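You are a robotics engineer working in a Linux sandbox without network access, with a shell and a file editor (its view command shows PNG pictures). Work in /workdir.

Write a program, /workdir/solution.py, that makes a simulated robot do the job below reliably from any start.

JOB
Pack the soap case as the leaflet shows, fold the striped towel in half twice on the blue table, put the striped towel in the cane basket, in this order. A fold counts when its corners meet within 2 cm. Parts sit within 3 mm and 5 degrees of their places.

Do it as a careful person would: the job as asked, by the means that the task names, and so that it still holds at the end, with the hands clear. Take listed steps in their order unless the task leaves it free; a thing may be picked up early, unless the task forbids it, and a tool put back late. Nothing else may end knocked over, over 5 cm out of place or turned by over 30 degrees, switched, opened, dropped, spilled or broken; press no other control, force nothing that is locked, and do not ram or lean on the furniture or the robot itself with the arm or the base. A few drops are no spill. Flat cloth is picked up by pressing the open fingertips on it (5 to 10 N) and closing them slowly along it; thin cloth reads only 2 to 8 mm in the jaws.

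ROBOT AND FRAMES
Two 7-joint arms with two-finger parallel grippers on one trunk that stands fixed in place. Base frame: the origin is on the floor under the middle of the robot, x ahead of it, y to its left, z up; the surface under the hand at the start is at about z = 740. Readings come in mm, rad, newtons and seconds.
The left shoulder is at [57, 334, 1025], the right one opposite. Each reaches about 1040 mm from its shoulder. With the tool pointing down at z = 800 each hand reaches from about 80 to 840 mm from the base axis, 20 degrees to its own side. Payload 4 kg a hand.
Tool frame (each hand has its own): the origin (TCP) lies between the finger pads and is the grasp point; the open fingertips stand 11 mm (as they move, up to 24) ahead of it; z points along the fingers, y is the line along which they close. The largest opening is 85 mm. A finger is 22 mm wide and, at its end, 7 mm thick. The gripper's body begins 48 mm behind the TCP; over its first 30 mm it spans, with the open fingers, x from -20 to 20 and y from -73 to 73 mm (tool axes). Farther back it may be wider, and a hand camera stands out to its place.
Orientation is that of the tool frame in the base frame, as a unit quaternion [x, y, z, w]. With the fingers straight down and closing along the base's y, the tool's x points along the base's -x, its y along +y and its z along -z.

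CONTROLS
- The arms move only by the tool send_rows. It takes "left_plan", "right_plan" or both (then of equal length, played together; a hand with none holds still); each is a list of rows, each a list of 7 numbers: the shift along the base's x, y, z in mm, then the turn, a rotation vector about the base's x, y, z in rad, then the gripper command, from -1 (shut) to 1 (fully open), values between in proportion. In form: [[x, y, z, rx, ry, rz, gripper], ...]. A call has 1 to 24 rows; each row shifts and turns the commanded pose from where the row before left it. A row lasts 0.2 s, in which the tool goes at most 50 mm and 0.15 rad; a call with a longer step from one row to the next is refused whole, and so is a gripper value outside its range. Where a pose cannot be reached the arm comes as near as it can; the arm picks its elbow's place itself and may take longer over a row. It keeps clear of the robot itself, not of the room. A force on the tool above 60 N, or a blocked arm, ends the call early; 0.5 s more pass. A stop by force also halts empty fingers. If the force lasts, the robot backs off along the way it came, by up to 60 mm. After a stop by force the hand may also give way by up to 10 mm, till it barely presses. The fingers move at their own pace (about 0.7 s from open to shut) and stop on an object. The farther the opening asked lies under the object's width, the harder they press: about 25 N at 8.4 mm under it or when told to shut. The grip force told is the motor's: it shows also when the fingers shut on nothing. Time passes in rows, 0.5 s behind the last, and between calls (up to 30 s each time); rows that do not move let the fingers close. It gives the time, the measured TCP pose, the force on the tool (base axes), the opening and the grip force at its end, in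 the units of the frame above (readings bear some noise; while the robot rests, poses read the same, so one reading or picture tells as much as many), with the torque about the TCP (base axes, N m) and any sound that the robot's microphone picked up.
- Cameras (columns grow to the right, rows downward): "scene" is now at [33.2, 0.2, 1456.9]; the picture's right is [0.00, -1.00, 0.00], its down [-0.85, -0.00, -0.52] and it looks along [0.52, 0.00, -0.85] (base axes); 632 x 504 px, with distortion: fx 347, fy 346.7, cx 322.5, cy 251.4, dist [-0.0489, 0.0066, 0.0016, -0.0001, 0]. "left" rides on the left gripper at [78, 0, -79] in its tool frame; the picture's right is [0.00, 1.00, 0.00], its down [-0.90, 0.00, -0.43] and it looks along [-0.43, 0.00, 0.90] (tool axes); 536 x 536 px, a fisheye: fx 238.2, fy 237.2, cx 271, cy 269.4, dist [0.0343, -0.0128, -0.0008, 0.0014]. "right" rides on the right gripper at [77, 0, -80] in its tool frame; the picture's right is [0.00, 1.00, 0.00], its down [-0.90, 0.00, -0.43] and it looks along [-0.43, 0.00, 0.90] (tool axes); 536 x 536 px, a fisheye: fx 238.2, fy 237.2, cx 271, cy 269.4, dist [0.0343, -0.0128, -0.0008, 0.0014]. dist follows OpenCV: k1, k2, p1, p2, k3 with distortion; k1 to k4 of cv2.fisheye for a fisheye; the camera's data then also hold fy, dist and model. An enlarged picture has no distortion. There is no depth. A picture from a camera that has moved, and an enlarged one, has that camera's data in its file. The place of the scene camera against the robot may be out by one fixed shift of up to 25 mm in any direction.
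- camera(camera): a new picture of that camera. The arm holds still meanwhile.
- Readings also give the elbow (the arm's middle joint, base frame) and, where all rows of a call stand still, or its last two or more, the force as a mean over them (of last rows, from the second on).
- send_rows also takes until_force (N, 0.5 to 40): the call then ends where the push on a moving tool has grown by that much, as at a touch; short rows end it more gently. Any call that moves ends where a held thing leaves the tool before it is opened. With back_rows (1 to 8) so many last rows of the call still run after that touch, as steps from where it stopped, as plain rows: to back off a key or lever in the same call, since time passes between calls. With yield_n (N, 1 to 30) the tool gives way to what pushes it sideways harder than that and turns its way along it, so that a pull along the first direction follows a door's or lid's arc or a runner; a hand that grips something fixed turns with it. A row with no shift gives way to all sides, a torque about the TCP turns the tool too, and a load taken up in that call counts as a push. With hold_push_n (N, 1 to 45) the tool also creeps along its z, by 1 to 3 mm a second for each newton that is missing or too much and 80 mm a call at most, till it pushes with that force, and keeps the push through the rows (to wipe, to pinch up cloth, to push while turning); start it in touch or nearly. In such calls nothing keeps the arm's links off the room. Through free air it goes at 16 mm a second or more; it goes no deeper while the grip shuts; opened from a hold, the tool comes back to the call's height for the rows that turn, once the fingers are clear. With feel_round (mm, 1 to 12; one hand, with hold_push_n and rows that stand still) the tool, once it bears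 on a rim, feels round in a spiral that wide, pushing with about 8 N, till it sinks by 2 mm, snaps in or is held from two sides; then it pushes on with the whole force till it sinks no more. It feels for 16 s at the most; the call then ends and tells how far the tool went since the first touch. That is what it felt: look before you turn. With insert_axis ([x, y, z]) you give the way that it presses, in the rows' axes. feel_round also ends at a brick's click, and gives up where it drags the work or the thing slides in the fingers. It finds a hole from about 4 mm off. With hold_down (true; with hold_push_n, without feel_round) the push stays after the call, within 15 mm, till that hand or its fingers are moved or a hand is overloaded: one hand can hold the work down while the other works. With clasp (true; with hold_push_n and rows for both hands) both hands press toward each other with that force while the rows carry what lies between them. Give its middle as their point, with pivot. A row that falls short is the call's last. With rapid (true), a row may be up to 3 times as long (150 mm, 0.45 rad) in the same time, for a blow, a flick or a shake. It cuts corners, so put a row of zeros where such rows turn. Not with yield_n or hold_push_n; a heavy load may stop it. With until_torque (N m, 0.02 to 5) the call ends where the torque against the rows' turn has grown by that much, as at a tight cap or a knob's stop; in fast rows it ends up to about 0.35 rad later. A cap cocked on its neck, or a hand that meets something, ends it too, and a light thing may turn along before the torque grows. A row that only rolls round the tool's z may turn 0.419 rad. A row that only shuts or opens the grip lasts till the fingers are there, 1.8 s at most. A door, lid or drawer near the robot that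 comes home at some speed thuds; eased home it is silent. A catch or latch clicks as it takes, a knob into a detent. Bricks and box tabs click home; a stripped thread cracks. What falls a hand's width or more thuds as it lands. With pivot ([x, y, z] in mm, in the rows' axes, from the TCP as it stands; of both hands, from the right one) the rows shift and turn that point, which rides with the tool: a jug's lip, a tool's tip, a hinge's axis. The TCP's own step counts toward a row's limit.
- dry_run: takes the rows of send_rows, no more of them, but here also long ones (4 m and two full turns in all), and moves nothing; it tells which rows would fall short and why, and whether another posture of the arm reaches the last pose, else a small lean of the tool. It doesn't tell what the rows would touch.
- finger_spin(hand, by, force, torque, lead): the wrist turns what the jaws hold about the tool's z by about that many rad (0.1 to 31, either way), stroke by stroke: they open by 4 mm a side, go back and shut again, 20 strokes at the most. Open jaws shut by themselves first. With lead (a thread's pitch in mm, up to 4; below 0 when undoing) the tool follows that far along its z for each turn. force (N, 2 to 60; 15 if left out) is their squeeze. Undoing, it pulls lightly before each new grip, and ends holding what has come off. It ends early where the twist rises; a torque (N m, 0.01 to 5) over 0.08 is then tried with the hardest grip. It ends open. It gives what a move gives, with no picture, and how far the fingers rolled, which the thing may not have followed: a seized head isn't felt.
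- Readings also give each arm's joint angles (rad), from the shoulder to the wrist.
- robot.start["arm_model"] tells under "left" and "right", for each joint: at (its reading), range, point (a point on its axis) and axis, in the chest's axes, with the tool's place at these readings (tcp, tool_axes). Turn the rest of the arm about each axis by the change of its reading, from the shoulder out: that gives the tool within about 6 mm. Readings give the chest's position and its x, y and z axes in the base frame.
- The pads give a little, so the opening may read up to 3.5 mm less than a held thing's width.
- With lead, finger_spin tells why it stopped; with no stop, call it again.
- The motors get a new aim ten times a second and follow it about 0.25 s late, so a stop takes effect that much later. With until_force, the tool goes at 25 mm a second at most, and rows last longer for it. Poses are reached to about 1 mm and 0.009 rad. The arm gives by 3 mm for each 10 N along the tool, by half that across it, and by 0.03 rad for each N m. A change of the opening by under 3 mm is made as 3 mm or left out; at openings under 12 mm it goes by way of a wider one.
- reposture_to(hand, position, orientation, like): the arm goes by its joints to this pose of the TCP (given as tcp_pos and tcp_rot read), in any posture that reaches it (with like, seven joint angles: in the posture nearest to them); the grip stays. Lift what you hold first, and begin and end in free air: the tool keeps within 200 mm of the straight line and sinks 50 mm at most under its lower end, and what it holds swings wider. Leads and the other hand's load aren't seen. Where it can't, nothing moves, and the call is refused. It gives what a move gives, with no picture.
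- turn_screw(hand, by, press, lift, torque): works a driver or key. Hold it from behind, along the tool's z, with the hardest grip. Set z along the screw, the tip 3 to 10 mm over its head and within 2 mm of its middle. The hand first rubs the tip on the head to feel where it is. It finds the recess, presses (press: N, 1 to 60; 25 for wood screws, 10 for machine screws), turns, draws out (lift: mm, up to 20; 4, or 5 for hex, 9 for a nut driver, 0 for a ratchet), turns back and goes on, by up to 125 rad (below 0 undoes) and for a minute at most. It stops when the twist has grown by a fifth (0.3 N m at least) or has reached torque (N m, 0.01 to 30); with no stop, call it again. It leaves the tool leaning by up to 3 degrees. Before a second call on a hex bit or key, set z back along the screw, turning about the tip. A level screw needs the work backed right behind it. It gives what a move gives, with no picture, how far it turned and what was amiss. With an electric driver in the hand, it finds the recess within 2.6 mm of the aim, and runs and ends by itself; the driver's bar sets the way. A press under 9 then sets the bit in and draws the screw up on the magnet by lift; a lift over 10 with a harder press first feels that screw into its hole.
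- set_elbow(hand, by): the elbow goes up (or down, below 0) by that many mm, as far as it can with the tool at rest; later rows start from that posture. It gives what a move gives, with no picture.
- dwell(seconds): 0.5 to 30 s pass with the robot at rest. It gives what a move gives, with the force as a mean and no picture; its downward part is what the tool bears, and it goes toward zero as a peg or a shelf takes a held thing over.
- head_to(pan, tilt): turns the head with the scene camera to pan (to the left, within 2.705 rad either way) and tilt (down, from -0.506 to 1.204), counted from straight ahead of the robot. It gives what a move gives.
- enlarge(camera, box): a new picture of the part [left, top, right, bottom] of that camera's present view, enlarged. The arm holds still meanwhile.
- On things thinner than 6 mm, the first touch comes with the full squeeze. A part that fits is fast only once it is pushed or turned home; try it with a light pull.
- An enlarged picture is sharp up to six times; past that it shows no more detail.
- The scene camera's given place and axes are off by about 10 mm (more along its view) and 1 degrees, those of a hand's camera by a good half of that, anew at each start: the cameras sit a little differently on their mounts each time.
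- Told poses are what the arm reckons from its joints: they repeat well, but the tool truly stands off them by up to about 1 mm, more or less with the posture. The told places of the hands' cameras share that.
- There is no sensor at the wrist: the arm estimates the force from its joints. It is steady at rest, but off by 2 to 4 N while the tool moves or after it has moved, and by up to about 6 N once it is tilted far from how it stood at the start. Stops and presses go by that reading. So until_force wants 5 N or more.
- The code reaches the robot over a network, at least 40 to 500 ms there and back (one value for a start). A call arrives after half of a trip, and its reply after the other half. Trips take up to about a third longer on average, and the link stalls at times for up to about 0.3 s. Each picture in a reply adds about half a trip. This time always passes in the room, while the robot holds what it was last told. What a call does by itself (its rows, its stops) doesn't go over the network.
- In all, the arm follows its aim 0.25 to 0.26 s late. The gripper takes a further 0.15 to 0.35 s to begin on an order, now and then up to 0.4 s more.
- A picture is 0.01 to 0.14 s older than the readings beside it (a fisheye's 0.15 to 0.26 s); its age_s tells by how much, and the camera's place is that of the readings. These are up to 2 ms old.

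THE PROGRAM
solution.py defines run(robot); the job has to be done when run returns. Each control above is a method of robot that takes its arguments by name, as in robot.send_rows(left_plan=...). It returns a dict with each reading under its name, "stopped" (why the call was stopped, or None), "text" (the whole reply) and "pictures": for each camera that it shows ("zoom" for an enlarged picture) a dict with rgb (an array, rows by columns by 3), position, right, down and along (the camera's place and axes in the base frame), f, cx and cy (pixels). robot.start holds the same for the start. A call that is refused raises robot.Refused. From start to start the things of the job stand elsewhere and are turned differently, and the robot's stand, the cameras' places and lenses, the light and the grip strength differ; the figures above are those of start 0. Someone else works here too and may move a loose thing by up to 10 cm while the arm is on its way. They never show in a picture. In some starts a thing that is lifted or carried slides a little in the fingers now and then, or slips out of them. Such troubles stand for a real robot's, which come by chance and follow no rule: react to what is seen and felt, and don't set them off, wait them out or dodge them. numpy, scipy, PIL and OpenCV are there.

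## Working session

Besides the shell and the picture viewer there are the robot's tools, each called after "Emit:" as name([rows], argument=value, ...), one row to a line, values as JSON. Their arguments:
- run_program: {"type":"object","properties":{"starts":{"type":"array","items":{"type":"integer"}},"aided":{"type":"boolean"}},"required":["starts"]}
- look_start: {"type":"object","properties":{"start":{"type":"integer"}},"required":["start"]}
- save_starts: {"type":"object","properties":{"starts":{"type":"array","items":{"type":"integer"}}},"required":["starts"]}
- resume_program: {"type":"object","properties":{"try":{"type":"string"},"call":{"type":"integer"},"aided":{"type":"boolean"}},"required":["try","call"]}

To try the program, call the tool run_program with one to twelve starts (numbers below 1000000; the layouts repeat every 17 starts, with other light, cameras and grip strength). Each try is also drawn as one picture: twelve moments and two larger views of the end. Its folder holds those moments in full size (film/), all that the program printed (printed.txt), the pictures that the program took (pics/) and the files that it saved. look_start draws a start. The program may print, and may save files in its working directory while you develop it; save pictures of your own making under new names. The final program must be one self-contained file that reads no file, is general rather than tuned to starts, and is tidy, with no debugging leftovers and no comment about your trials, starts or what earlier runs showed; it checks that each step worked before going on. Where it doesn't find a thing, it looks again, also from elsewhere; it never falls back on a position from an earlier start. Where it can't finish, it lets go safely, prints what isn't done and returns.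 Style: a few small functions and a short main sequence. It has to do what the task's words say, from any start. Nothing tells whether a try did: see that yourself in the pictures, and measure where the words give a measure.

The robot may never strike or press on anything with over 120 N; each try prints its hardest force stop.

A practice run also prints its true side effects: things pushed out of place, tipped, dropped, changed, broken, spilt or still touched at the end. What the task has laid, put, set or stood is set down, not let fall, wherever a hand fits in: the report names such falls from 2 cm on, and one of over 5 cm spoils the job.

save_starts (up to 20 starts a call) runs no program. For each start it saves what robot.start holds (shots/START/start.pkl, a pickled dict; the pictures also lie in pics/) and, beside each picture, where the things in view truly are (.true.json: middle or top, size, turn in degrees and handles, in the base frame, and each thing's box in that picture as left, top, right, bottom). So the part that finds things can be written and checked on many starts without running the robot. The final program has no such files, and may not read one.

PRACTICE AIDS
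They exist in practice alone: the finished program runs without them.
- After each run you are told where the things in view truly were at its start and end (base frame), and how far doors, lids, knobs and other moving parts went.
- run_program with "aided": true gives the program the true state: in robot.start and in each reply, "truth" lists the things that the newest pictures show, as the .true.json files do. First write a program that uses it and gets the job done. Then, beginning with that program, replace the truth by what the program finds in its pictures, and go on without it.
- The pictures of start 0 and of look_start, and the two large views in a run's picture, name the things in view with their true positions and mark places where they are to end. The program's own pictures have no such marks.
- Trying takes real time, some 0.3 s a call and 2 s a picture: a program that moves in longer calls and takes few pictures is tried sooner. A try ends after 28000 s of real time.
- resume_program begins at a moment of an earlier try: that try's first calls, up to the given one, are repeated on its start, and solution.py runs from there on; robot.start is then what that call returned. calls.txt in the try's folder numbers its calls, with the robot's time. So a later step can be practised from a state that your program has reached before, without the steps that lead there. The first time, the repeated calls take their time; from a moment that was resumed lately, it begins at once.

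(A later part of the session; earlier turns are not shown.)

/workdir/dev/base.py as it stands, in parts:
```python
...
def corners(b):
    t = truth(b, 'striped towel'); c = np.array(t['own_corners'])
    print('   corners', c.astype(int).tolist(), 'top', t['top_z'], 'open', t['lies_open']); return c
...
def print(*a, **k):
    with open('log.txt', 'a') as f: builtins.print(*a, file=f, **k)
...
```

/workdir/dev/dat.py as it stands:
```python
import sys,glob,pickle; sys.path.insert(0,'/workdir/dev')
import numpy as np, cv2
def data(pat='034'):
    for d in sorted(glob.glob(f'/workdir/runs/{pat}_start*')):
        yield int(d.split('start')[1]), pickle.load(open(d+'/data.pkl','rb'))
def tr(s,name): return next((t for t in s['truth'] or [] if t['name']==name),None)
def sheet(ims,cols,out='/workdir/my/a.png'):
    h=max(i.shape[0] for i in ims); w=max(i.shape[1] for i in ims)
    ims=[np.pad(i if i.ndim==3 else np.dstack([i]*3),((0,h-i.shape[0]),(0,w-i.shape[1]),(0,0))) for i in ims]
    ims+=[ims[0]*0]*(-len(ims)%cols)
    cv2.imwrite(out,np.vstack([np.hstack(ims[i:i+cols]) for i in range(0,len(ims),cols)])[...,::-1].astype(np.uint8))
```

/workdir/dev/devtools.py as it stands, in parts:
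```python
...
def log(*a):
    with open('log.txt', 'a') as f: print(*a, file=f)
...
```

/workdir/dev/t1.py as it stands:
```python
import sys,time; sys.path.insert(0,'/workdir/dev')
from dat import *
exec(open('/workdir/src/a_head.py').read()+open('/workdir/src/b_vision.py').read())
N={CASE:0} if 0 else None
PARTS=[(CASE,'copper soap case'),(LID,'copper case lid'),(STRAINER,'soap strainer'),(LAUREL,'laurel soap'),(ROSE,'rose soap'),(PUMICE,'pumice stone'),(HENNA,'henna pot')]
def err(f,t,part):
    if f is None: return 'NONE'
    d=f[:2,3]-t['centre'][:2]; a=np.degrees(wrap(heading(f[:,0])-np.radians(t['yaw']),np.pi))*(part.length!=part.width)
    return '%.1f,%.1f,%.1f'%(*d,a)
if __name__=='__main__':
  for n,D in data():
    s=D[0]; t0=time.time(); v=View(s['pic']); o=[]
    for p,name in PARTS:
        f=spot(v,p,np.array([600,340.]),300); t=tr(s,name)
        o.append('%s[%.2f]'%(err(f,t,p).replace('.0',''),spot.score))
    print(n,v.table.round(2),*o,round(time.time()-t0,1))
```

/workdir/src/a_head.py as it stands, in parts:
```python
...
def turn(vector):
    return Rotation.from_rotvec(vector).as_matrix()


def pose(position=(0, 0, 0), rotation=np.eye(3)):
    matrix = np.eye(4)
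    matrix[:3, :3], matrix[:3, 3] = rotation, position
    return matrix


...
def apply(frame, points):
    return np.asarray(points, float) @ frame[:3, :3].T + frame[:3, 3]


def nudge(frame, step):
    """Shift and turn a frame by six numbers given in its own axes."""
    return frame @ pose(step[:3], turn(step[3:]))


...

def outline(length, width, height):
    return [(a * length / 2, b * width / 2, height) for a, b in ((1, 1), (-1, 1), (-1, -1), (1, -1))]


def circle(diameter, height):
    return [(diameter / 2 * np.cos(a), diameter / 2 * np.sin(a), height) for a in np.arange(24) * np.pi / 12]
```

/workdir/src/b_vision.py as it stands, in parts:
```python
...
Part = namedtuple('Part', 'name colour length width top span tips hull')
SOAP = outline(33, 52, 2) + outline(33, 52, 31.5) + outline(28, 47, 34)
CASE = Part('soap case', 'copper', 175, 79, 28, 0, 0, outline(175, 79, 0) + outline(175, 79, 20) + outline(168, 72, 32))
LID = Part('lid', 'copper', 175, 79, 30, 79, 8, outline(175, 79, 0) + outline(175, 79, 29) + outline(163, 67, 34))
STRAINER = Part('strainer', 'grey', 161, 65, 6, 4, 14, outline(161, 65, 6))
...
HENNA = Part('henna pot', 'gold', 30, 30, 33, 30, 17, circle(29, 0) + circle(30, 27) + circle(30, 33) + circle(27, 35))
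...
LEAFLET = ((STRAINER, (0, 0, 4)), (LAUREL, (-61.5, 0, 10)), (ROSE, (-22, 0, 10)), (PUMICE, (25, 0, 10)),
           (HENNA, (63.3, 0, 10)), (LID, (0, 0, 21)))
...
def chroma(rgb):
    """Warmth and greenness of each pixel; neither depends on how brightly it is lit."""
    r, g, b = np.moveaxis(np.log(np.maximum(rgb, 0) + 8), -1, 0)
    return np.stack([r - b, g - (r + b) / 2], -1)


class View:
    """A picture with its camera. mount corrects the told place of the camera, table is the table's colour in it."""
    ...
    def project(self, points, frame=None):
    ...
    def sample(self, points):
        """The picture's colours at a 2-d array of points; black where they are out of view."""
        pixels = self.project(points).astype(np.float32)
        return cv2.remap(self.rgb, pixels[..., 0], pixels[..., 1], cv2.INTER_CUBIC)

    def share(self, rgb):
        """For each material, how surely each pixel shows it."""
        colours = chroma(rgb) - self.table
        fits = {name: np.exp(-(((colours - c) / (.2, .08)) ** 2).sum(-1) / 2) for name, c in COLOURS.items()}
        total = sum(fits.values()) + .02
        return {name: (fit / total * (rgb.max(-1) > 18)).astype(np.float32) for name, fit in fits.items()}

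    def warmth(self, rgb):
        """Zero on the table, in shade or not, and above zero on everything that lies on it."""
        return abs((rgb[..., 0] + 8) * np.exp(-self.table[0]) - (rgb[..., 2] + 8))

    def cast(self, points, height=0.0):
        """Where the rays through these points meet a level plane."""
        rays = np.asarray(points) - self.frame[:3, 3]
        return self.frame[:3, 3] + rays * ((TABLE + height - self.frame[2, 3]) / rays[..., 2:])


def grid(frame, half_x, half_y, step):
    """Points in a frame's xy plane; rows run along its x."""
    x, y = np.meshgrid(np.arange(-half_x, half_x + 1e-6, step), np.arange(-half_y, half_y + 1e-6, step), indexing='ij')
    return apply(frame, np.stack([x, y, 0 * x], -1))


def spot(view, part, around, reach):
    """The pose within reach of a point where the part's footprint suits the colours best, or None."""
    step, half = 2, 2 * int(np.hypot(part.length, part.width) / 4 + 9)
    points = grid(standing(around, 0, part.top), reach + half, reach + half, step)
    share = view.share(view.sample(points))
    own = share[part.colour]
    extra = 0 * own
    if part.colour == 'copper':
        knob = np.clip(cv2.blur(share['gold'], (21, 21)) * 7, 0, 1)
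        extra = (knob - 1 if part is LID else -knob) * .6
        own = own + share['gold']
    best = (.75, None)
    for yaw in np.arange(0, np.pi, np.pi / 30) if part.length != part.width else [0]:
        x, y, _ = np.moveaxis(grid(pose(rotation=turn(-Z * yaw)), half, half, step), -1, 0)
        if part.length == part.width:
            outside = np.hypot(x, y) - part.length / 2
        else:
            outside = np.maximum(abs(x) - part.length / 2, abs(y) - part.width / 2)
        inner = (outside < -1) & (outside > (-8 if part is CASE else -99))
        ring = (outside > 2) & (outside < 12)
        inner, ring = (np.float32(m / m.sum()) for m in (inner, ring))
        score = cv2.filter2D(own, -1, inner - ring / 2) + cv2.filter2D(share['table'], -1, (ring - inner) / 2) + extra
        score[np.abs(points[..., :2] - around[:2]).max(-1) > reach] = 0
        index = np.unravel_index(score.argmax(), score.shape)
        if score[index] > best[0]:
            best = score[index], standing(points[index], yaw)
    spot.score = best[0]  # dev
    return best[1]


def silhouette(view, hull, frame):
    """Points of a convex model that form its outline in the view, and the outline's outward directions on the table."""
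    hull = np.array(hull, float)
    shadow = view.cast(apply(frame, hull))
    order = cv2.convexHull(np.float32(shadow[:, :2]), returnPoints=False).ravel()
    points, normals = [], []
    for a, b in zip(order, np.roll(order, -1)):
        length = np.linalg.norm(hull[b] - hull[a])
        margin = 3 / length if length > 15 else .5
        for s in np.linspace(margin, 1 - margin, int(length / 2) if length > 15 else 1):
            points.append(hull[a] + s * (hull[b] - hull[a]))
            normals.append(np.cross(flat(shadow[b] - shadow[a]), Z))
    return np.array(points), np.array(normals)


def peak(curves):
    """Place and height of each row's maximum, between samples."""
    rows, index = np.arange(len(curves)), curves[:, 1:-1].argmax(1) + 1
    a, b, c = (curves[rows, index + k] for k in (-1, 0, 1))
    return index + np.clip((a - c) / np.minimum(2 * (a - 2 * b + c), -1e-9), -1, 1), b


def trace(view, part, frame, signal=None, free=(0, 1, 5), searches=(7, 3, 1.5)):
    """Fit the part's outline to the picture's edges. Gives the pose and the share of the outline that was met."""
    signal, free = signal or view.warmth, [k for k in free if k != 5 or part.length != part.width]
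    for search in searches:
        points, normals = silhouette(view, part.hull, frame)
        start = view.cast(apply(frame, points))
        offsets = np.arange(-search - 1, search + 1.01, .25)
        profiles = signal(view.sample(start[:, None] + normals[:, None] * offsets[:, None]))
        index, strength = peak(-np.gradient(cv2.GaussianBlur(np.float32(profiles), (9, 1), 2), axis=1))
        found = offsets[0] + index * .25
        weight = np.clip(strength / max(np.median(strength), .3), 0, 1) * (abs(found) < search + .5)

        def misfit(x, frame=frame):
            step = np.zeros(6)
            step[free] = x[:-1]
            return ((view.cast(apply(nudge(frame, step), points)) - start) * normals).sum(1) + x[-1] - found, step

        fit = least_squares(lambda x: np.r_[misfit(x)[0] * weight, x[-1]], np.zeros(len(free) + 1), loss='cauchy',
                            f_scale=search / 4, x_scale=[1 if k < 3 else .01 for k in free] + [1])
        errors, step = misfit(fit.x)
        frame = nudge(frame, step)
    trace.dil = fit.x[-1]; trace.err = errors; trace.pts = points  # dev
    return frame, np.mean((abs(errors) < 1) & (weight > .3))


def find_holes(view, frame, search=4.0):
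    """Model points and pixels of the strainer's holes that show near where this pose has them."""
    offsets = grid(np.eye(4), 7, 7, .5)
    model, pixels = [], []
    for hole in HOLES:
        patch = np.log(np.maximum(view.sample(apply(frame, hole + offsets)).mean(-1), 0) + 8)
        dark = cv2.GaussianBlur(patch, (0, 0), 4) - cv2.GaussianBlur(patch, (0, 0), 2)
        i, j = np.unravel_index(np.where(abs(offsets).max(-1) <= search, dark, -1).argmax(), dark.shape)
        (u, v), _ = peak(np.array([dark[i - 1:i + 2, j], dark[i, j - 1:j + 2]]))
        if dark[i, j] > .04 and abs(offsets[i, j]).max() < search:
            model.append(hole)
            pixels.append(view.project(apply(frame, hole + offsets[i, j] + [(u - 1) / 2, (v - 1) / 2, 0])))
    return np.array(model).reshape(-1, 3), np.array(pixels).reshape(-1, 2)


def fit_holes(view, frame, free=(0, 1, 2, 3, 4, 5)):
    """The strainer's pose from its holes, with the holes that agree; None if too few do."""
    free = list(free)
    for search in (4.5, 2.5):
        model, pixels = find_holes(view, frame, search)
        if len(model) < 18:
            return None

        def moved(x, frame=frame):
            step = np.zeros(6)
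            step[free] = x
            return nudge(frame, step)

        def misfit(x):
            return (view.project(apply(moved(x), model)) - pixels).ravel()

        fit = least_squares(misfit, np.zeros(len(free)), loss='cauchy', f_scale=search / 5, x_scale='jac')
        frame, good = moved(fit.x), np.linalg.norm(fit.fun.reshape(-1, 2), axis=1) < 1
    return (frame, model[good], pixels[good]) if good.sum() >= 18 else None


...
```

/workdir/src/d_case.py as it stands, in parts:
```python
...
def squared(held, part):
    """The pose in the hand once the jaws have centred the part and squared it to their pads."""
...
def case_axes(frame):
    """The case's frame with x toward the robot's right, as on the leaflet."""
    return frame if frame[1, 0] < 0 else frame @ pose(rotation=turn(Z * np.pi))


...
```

View /workdir/my/a.png

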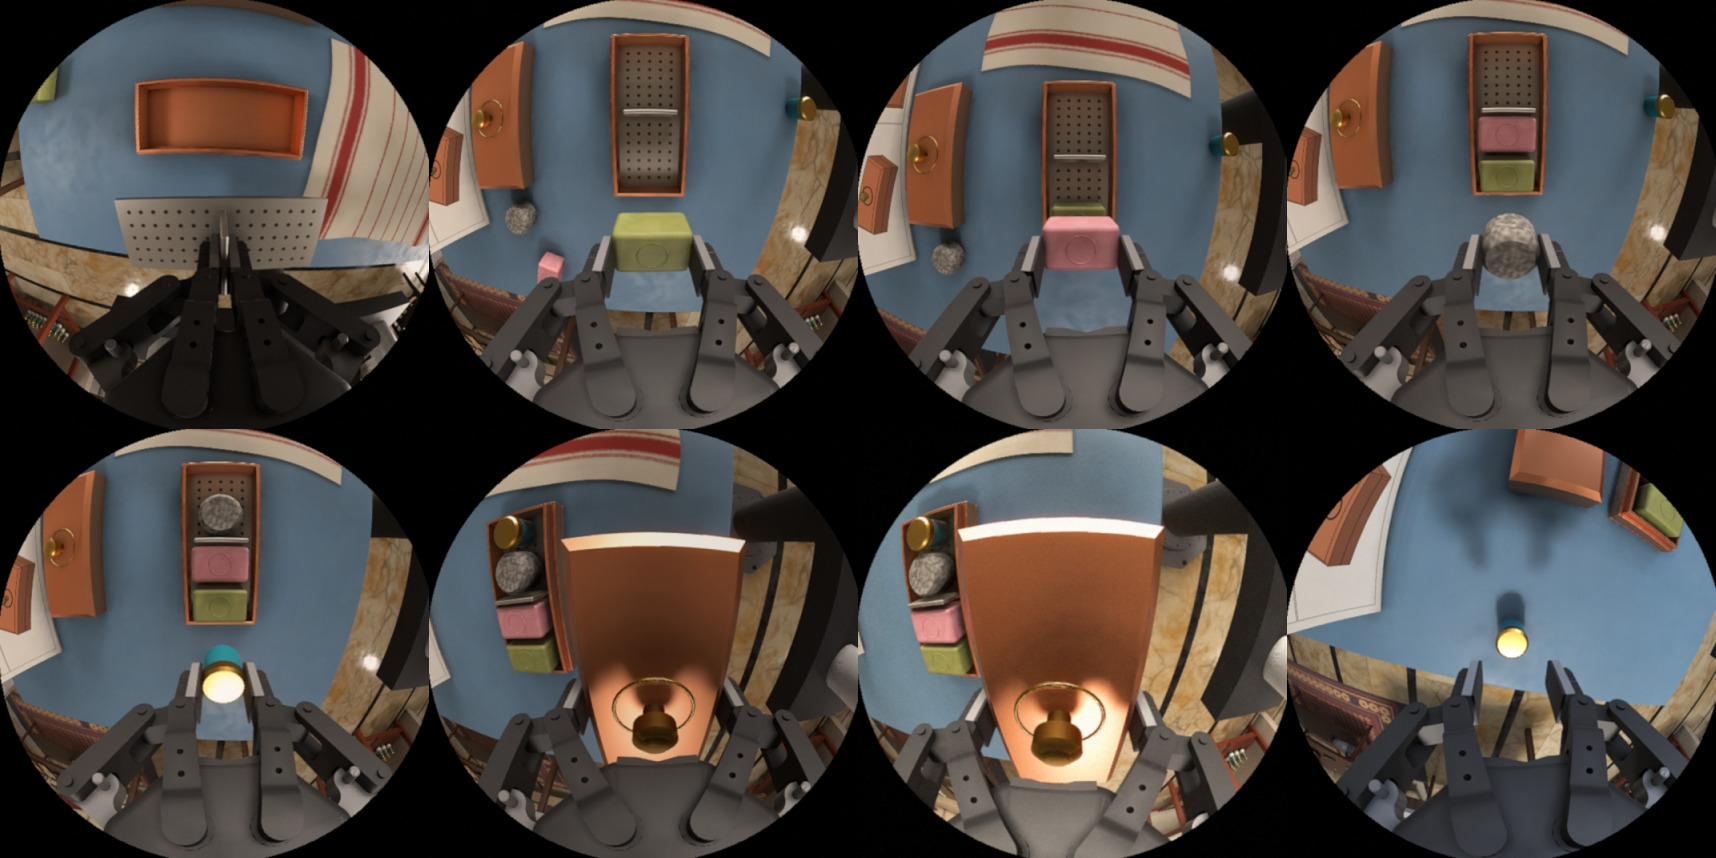

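```bash
cd /workdir/dev; python3 - <<'E'
from t1 import *
ims=[]
for n,D in data('035'):
    S=[s for s in D if s['notes'] and s['notes'][0][0]=='after']
    for s in S[-2:]:
        v=View(s['pic'],s['mount'],s['table']['left']); f=s['notes'][0][2]
        ims.append(v.sample(grid(f@pose((0,0,38),turn(Z*np.pi/2)),45,95,.25)).clip(0,255))
sheet(ims,2)
E
```

```text
(no output)
```

View /workdir/my/a.png

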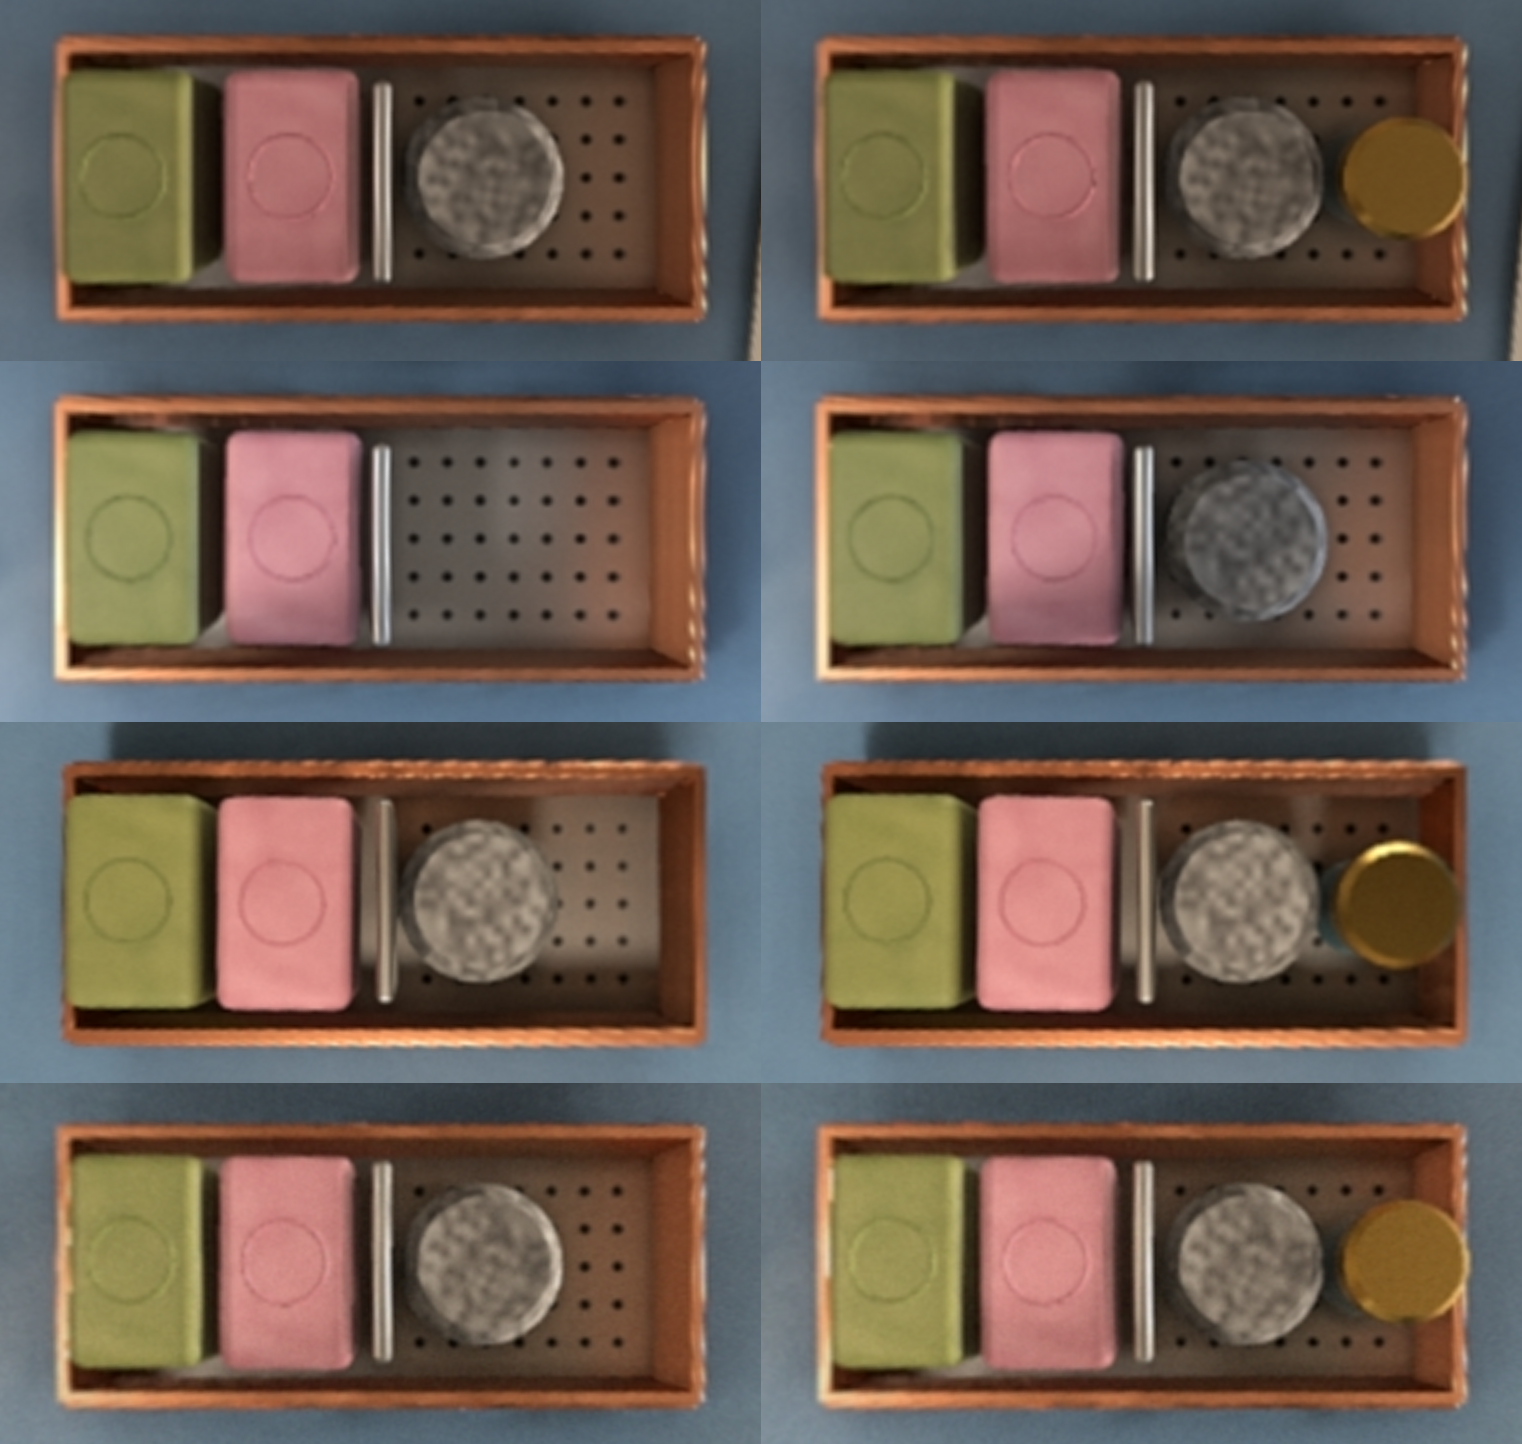

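```bash
cd /workdir; python3 - <<'E'
s=open('src/b_vision.py').read()
a=s.index("def trace("); b=s.index("def find_holes")
s=s[:a]+'''def varied(frame, free, values):
    step = np.zeros(6)
    step[list(free)] = values
    return nudge(frame, step)


def trace(view, part, frame, free=(0, 1, 5), searches=(7, 3, 1.5), shown=None):
    """Fit the part's outline to the picture's edges. Gives the pose and the share of the outline that was met.

    free lists the steps of nudge() that may change; shown picks the model points that nothing hides."""
    free = [k for k in free if k != 5 or part.length != part.width]
    for search in searches:
        points, normals = silhouette(view, part.hull, frame)
        if shown:
            points, normals = points[shown(points)], normals[shown(points)]
        start = view.cast(apply(frame, points))
        offsets = np.arange(-search - 1, search + 1.01, .25)
        profiles = view.contrast(view.sample(start[:, None] + normals[:, None] * offsets[:, None]))
        index, strength = peak(-np.gradient(cv2.GaussianBlur(np.float32(profiles), (9, 1), 2), axis=1))
        found = offsets[0] + index * .25
        weight = np.clip(strength / max(np.median(strength), .3), 0, 1) * (abs(found) < search + .5)

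        def misfit(x):
            return ((view.cast(apply(varied(frame, free, x), points)) - start) * normals).sum(1) - found

        scale = np.array([1 if k < 3 else .02 for k in free])
        fit = least_squares(lambda x: np.r_[misfit(x) * weight, x / scale * .05], 0 * scale, loss='cauchy',
                            f_scale=search / 4, x_scale=scale)
        met, frame = np.mean((abs(misfit(fit.x)) < 1) & (weight > .3)), varied(frame, free, fit.x)
    return frame, met


def settle(view, part, frame):
    """The pose near a given one where the part's outline runs along edges, whatever it stands on."""
    best = (0, frame)
    points, normals = silhouette(view, part.hull, frame)
    model = (points - frame[2, :3] @ np.zeros(3))
    shifts = grid(np.eye(4), 6, 6, .5).reshape(-1, 1, 3)
    for yaw in np.radians(np.arange(-8, 9, 2)) if part.length != part.width else [0]:
        turned = frame @ pose(rotation=turn(Z * yaw))
        inner, outer = (np.log(np.maximum(view.sample(apply(turned, points + shifts) + normals * side), 0) + 20)
                        for side in (-.8, .8))
        change = outer - inner
        steps = np.linalg.norm(change, axis=-1) + 3 * np.linalg.norm(change - change.mean(-1, keepdims=True), axis=-1)
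        scores = np.sqrt(steps).mean(1)
        if scores.max() > best[0]:
            best = scores.max(), turned @ pose(shifts[scores.argmax(), 0])
    return best[1], best[0]


'''+s[b:]
s=s.replace("    model = (points - frame[2, :3] @ np.zeros(3))\n","")
s=s.replace("def warmth(self, rgb):","def contrast(self, rgb):")
a=s.index("        def moved(x"); b=s.index("    return (frame, model[good]")
s=s[:a]+'''        fit = least_squares(lambda x: (view.project(apply(varied(frame, free, x), model)) - pixels).ravel(),
                            np.zeros(len(free)), loss='cauchy', f_scale=search / 5, x_scale='jac')
        frame, good = varied(frame, free, fit.x), np.linalg.norm(fit.fun.reshape(-1, 2), axis=1) < 1
'''+s[b:]
s=s.replace("    free = list(free)\n","")
s=s.replace('''        total = sum(fits.values()) + .02
''','''        fits['glare'] = 20.0 * ((rgb[..., 0] > 240) & (rgb[..., 1] > rgb[..., 2]))
        total = sum(fits.values()) + .02
''')
s=s.replace('''    own = share[part.colour]
''','''    own = share[part.colour] + share['glare'] * (part in (CASE, LID, STRAINER, HENNA))
''')
open('src/b_vision.py','w').write(s)
E
cd dev; cat > t4.py <<'E'
from t1 import *
exec(open('/workdir/src/c_motion.py').read()+open('/workdir/src/d_case.py').read())
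P={p.name:p for p,_ in PARTS}; TN={p.name:n for p,n in PARTS}; W={p.name:w for p,w in LEAFLET}
V=lambda s: View(s['pic'],s['mount'],s['table']['left'])
def dd(a,b):
    d=np.linalg.inv(a)@b; return '%5.1f%5.1f%5.1f'%(d[0,3],d[2,3],np.degrees(Rotation.from_matrix(d[:3,:3]).as_rotvec()[1]))
if __name__=='__main__':
  for n,D in data(sys.argv[1]):
    for i,s in enumerate(D):
        for tag,name,f in s['notes']:
            if tag=='pick':
                p=P[name]; last=p
                if p is STRAINER: continue
                held=squared(np.linalg.inv(D[i+1]['tool']['left'])@f,p)
                if held[0,0]<0: held=held@pose(rotation=turn(Z*np.pi))
                if p.length==p.width: held[:3,:3]=np.array([np.cross(-Y,held[:3,2]),-Y,held[:3,2]]).T
                o=[]
                for q in D[i+1:i+3]:
                    g=q['tool']['left']@held
                    sh=(lambda x:x[:,0]>20) if p is LID else (lambda x:(abs(x[:,0])>9)|(x[:,2]<p.tips-8))
                    for fr in ((0,),(0,2),(0,2,4)):
                        r,m=trace(V(q),p,g,fr,(5,2.5,1.5),sh); o.append(dd(g,r)[:5*len(fr)]+'[%.1f]'%m)
                    o.append('|')
                print(n,name[:5],*o,end=' ')
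            if tag=='after':
                v=V(s); case=case_axes(f); h=fit_holes(v,case@pose((0,0,4)),(0,1,5))
                if last is STRAINER: continue
                r,m=settle(v,last,case@pose(W[last.name])); d=np.linalg.inv(case@pose(W[last.name]))@r
                print('S',d[:2,3].round(1),round(m,2),'H',h and (np.linalg.inv(case)@h[0])[:2,3].round(1))
    print()
E
python3 t4.py 035
```

```text
697 laure  -0.4[0.6]  -1.5 -1.7[0.9]  -0.6 -2.7 -6.6[0.9] |  -0.8[0.4]  -2.9 -4.1[0.6]  -1.1 -2.9 -5.9[0.7] | S [-2.  1.] 0.96 H [0.5 0.1]
697 rose   -0.3[0.7]  -1.9 -3.2[0.9]  -0.9 -4.2 -4.1[0.9] |  -1.0[0.7]  -1.2 -0.5[0.7]  -1.3 -3.0 -3.2[0.8] | S [0. 1.] 1.14 H [0.5 0.1]
697 pumic  -1.5[0.7]   1.1  2.7[0.8]   1.3  2.5 -1.5[0.8] |  -0.2[0.7]   1.0  2.3[0.8]   0.5  3.6  4.7[0.8] | S [1. 1.] 0.83 H None
697 henna   0.0[0.8]  -2.2 -2.7[0.9]  -3.0 -6.5 -8.7[1.0] |  -0.3[0.4]  -2.4 -2.3[1.0]  -2.8 -4.0 -3.1[1.0] | S [2.5 0.5] 0.91 H None
697 lid   0.8[0.8]   0.6  1.5[1.0]   0.7  1.4 -0.1[1.0] |   0.6[0.4]   0.3  1.7[0.7]   0.4  1.5 -0.1[0.7] | 
698 laure  -0.5[0.8]  -1.3 -1.1[0.9]  -0.6 -1.3 -3.1[0.9] |  -0.1[0.5]  -0.6 -0.8[0.6]   0.3 -2.5 -9.0[0.7] | S [-2.  1.] 0.92 H [-0.1 -0.3]
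698 rose    0.0[0.7]  -1.9 -2.3[0.9]   0.4 -2.1 -7.8[0.9] |  -0.2[0.6]  -0.6 -0.7[0.6]   0.7 -2.6-11.5[0.7] | S [0.5 1. ] 1.26 H [-0.1 -0.3]
698 pumic  -1.0[0.7]   1.8  3.0[0.8]   2.1  2.7 -2.0[0.8] |  -0.6[0.5]   0.6  1.0[0.6]  -2.1  2.7  8.3[0.5] | S [4.  2.5] 0.83 H [ 0.2 -0.2]

701 laure  -0.6[0.6]  -2.1 -1.9[0.8]  -1.0 -3.1 -7.7[0.9] |  -2.4[0.5]  -2.9 -1.1[0.5]  -3.1 -3.5 -4.9[0.4] | S [ 0.5 -0. ] 1.23 H [ 1.2 -0.1]
701 rose   -0.2[0.6]  -1.2 -1.4[0.7]  -0.4 -2.7 -7.6[0.9] |  -0.8[0.4]  -1.8 -2.4[0.5]  -1.8 -2.3 -0.2[0.5] | S [-2.  -0.5] 1.27 H [ 1.1 -0. ]
701 pumic  -1.3[0.9]   0.2  1.3[0.9]   1.1  1.3 -3.5[0.9] |  -1.2[0.2]   3.0  7.7[0.4]   3.7  1.1-14.6[0.5] | S [-0.5  0.5] 0.92 H [ 1.  -0.3]
701 henna   1.1[0.4]  -4.3 -5.3[0.9]  -4.6 -7.7 -6.8[1.0] |  -1.9[0.4]  -0.9  1.2[0.5]  -0.9 -1.5 -8.8[0.5] | S [ 5. -2.] 1.1 H None
701 lid  -1.7[1.0]  -1.8  0.4[1.0]  -1.6 -0.2 -0.6[1.0] |  -2.2[0.7]  -2.2 -0.1[0.7]  -2.1 -0.3 -0.3[0.7] | 
709 laure   0.3[0.5]  -3.2 -3.5[0.7]  -2.1 -3.3 -2.8[0.8] |  -0.3[0.5]  -1.5 -2.1[0.6]  -0.4 -2.2 -6.0[0.8] | S [-1.5  0.5] 0.95 H [0.5 0.1]
709 rose   -0.5[0.7]  -1.0 -0.7[0.8]   0.0 -1.8 -7.7[0.9] |  -0.2[0.6]  -2.2 -2.2[0.7]  -0.4 -2.2 -5.7[0.9] | S [-1.5  0. ] 1.12 H [0.5 0.1]
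709 pumic  -1.1[0.7]   1.3  2.2[0.8]   1.8  1.8 -3.1[0.8] |  -0.3[0.8]   0.6  1.5[0.8]   1.4  1.3 -3.4[0.7] | S [-3. -3.] 0.93 H [ 0.4 -0.2]
709 henna   0.4[0.6]  -3.3 -4.0[1.0]  -3.5 -7.0 -9.3[1.0] |  -1.1[0.5]  -2.8 -2.9[0.9]  -3.2 -5.5 -7.5[0.9] | S [2. 0.] 0.88 H None
709 lid   0.4[1.0]   0.3  0.8[1.0]   0.3  0.7 -0.1[1.0] |   0.7[0.4]   0.3  3.2[0.6]   0.6  2.7 -0.6[0.6] | 
```

```bash
cd /workdir/dev; python3 - <<'E'
from t4 import *
ims=[]
for n,D in data('035'):
    if n not in (697,701): continue
    for i,s in enumerate(D):
        for tag,name,f in s['notes']:
            if tag=='pick' and name in('laurel soap','rose soap','pumice stone','henna pot'):
                p=P[name]; held=squared(np.linalg.inv(D[i+1]['tool']['left'])@f,p); q=D[i+1]; g=q['tool']['left']@held; v=V(q)
                u=v.project(apply(g,silhouette(v,p.hull,g)[0])); c=u.mean(0).astype(int); r=62; S=420/(2*r)
                im=cv2.warpAffine(v.rgb,np.array([[S,0,(r-c[0])*S],[0,S,(r-c[1])*S]]),(420,420),flags=cv2.INTER_CUBIC).clip(0,255).astype(np.uint8)
                for q in (u-c+r)*S: cv2.circle(im,tuple(np.round(q).astype(int)),1,(255,255,255),-1)
                ims.append(im)
sheet(ims,4)
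E
```

```text
(no output)
```

View /workdir/my/a.png

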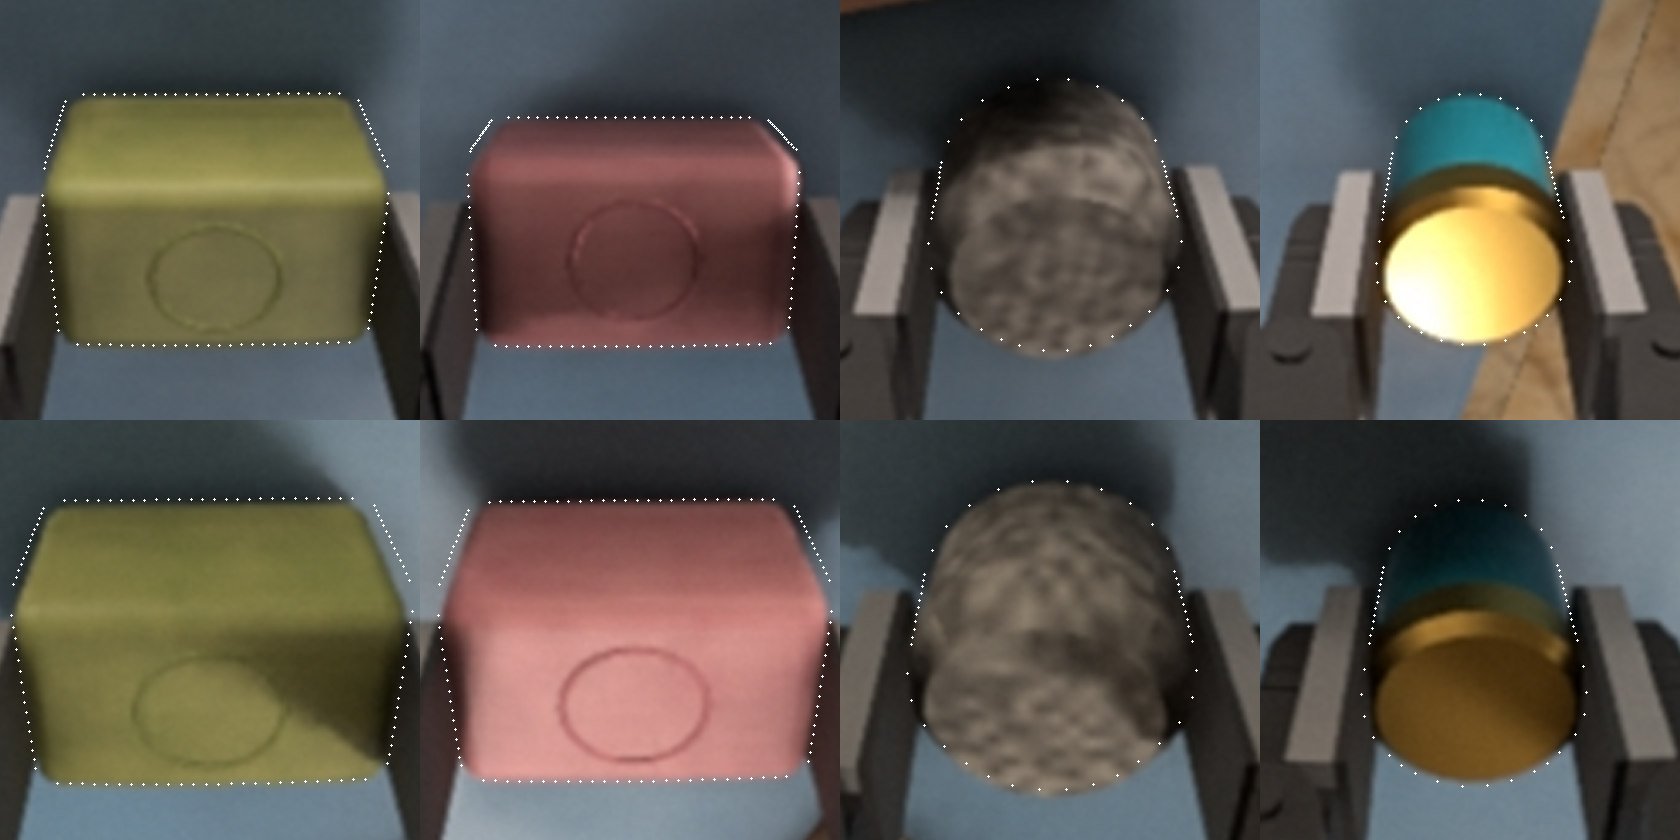

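```bash
cd /workdir; python3 - <<'E'
s=open('src/a_head.py').read()
a=s.index("def outline("); 
s=s[:a]+'''def outline(length, width, height, radius=0.0):
    """Points round a level rectangle whose corners are rounded off."""
    points = []
    for quarter, (a, b) in enumerate(((1, 1), (-1, 1), (-1, -1), (1, -1))):
        for angle in (quarter + np.linspace(0, 1, 9 if radius else 1)) * np.pi / 2:
            points.append((a * (length / 2 - radius) + radius * np.cos(angle),
                           b * (width / 2 - radius) + radius * np.sin(angle), height))
    return points


def solid(length, width, radius, *levels):
    """A convex body from its outline at several (height, inset) levels."""
    return [point for height, inset in levels
            for point in outline(length - 2 * inset, width - 2 * inset, height, max(radius - inset, 0))]


'''
open('src/a_head.py','w').write(s)
s=open('src/b_vision.py').read()
a=s.index("SOAP = "); b=s.index("HOLES = ")
s=s[:a]+'''SOAP = solid(33, 52, 4, (0, 4), (1.2, 1.2), (4, 0), (30, 0), (32.8, 1.2), (34, 4))
CASE = Part('soap case', 'copper', 175, 79, 28, 0, 0, solid(175, 79, 0, (0, 0), (20.5, 0), (32, 3.5)))
LID = Part('lid', 'copper', 175, 79, 30, 79, 8, solid(175, 79, 0, (0, 0), (28.5, 0), (34, 6)))
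STRAINER = Part('strainer', 'grey', 161, 65, 6, 4, 14, solid(161, 65, 0, (6, 0)))
LAUREL = Part('laurel soap', 'green', 33, 52, 28, 52, 23.5, SOAP)
ROSE = Part('rose soap', 'pink', 33, 52, 28, 52, 23.5, SOAP)
PUMICE = Part('pumice stone', 'grey', 40, 40, 26, 40, 16, solid(40, 40, 20, (0, 4), (6, 0), (26, 0), (34, 4)))
HENNA = Part('henna pot', 'gold', 30, 30, 33, 30, 17, solid(30, 30, 15, (0, 2), (2, 1), (27, 0), (32, 0), (35, 2)))
'''+s[b:]
a=s.index("    points, normals = [], []"); b=s.index("def peak")
s=s[:a]+'''    corners, sides = hull[order], np.roll(shadow[order], -1, 0) - shadow[order]
    lengths = np.linalg.norm(sides, axis=1)
    places = np.interp((np.arange(160) + .5) / 160 * lengths.sum(), np.r_[0, lengths.cumsum()], np.arange(len(order) + 1))
    side = places.astype(int)
    points = corners[side] + (places - side)[:, None] * (np.roll(corners, -1, 0) - corners)[side]
    return points, np.cross(sides[side] / lengths[side, None], Z)


'''+s[b:]
a=s.index("def settle("); b=s.index("def find_holes")
s=s[:a]+s[b:]
s=s.replace("searches=(7, 3, 1.5), shown=None):","searches=(7, 3, 1.5), shown=None, signal=None):").replace("profiles = view.contrast(","profiles = (signal or view.contrast)(")
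open('src/b_vision.py','w').write(s)
E
cd dev; cat > t5.py <<'E'
from t4 import *
import itertools
M=pickle.load(open('/workdir/my/mounts034.pkl','rb')); D34=dict(data('034')); D35=dict(data('035'))
def cases(name):
    for n,D in D35.items():
        for i,s in enumerate(D):
            for tag,nm,f in s['notes']:
                if tag=='pick' and name in nm: yield V(s),V(D[i+1]),D[i+1]['tool']['left'],f
def ev(p,name):
    E=[]
    for v0,v1,tool,f in cases(name):
        f,m0=trace(v0,p,f,searches=(2,1.5)); held=squared(np.linalg.inv(tool)@f,p)
        if p.length==p.width: held[:3,:3]=np.array([np.cross(-Y,held[:3,2]),-Y,held[:3,2]]).T
        if held[0,0]<0: held=held@pose(rotation=turn(Z*np.pi))
        g=tool@held; sh=(lambda x:x[:,0]>20) if name=='lid' else (lambda x:(abs(x[:,0])>11)|(x[:,2]<p.tips-10))
        r,m=trace(v1,p,g,(0,2),(3,1.5),sh); d=np.linalg.inv(g)@r
        r,m2=trace(v1,p,g,(0,),(3,1.5),sh); d2=np.linalg.inv(g)@r
        E.append([m0,m,d[0,3],d[2,3],d2[0,3]])
    return np.mean(E,0).round(2),np.std(E,0)[2:].round(2)
for r in (3,4,5): print('soap',r,*ev(LAUREL._replace(hull=solid(33,52,r,(0,r),(.3*r,.3*r),(r,0),(34-r,0),(34-.3*r,.3*r),(34,r))),'e soap'),*ev(LAUREL._replace(hull=solid(33,52,r,(0,r),(.3*r,.3*r),(r,0),(34-r,0),(34-.3*r,.3*r),(34,r))),'l soap'))
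for a,b,c in((4,4,26),(2,3,26),(4,3,22),(6,4,22)): print('pum',a,b,c,*ev(PUMICE._replace(hull=solid(40,40,20,(0,a),(34-c,0),(c,0),(34,b))),'pumice'))
for a,b in((1,2),(1.5,2),(2,2),(1.5,1)): print('hen',a,b,*ev(HENNA._replace(hull=solid(30,30,15,(0,a+1),(2,a),(27,0),(32,0),(35,b))),'henna'))
for h in(28,29,30): print('lid',h,*ev(LID._replace(hull=solid(175,79,0,(0,0),(h,0),(34,6))),'lid'))
E
python3 t5.py
```

```text
soap 3 [ 0.98  0.98 -0.76 -0.98  0.02] [0.5  0.61 0.27] [ 0.86  0.88 -1.39 -1.66  0.01] [0.5  0.64 0.26]
soap 4 [0.99 0.98 0.57 0.85 0.01] [0.43 0.68 0.28] [0.91 0.85 0.08 0.16 0.  ] [0.61 0.85 0.2 ]
soap 5 [ 0.79  0.95  2.2   2.86 -0.11] [0.48 0.68 0.31] [ 0.76  0.83  1.55  2.   -0.  ] [0.67 0.96 0.22]
pum 4 4 26 [0.68 0.87 2.73 2.42 0.3 ] [0.77 0.58 0.32]
pum 2 3 26 [ 0.78  0.87 -1.53 -1.57  0.18] [1.13 0.76 0.31]
pum 4 3 22 [0.55 0.83 1.94 1.68 0.3 ] [1.17 0.97 0.31]
pum 6 4 22 [0.45 0.76 3.24 2.72 0.16] [2.12 2.32 0.44]
hen 1 2 [ 0.68  0.98 -0.58 -0.3  -0.25] [0.89 1.22 0.43]
hen 1.5 2 [ 0.69  0.99  0.39  0.8  -0.25] [0.74 1.25 0.57]
hen 2 2 [0.64 0.96 1.35 1.92 0.16] [0.56 1.29 0.3 ]
hen 1.5 1 [ 0.68  0.99 -1.09 -1.12  0.01] [0.77 1.13 0.41]
lid 28 [ 0.69  0.98 -0.54  1.86 -0.23] [0.99 0.44 0.99]
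lid 29 [ 0.85  0.98 -0.5   0.86 -0.37] [0.95 0.46 1.  ]
lid 30 [ 0.86  0.98 -0.46 -0.13 -0.49] [1.06 0.45 1.14]
```

```bash
cd /workdir; sed -i 's/(0, 4), (6, 0), (26, 0), (34, 4))/(0, 3), (8, 0), (26, 0), (34, 3.3))/; s/(0, 2), (2, 1), (27, 0), (32, 0), (35, 2))/(0, 2.3), (2, 1.3), (27, 0), (32, 0), (35, 2))/; s/(0, 0), (28.5, 0), (34, 6))/(0, 0), (30, 0), (35, 6))/' src/b_vision.py; cd dev; cat > t6.py <<'E'
from t4 import *
ims=[]
for n,D in data('035'):
    for s in [s for s in D if s['notes'] and s['notes'][0][0]=='after'][3:]:
        v=V(s); case=case_axes(s['notes'][0][2]); f=case@pose(W['pumice stone'])
        G=v.sample(grid(f@pose((0,0,28)),32,32,.4)); L=np.log(np.maximum(G.mean(-1),0)+8)
        E=abs(cv2.GaussianBlur(L,(0,0),1.2)-cv2.GaussianBlur(L,(0,0),3)); Em=cv2.medianBlur(np.uint8(np.clip(E*6000,0,255)),11)
        c=chroma(cv2.GaussianBlur(G,(0,0),1.5))[...,0]-v.table[0]
        ims.append(np.vstack([G.clip(0,255),np.dstack([Em]*3),np.dstack([np.clip((1.0-c)*400,0,255)]*3)]))
sheet([cv2.resize(i,None,fx=1.4,fy=1.4) for i in ims],7)
E
python3 t6.py
```

```text
(no output)
```

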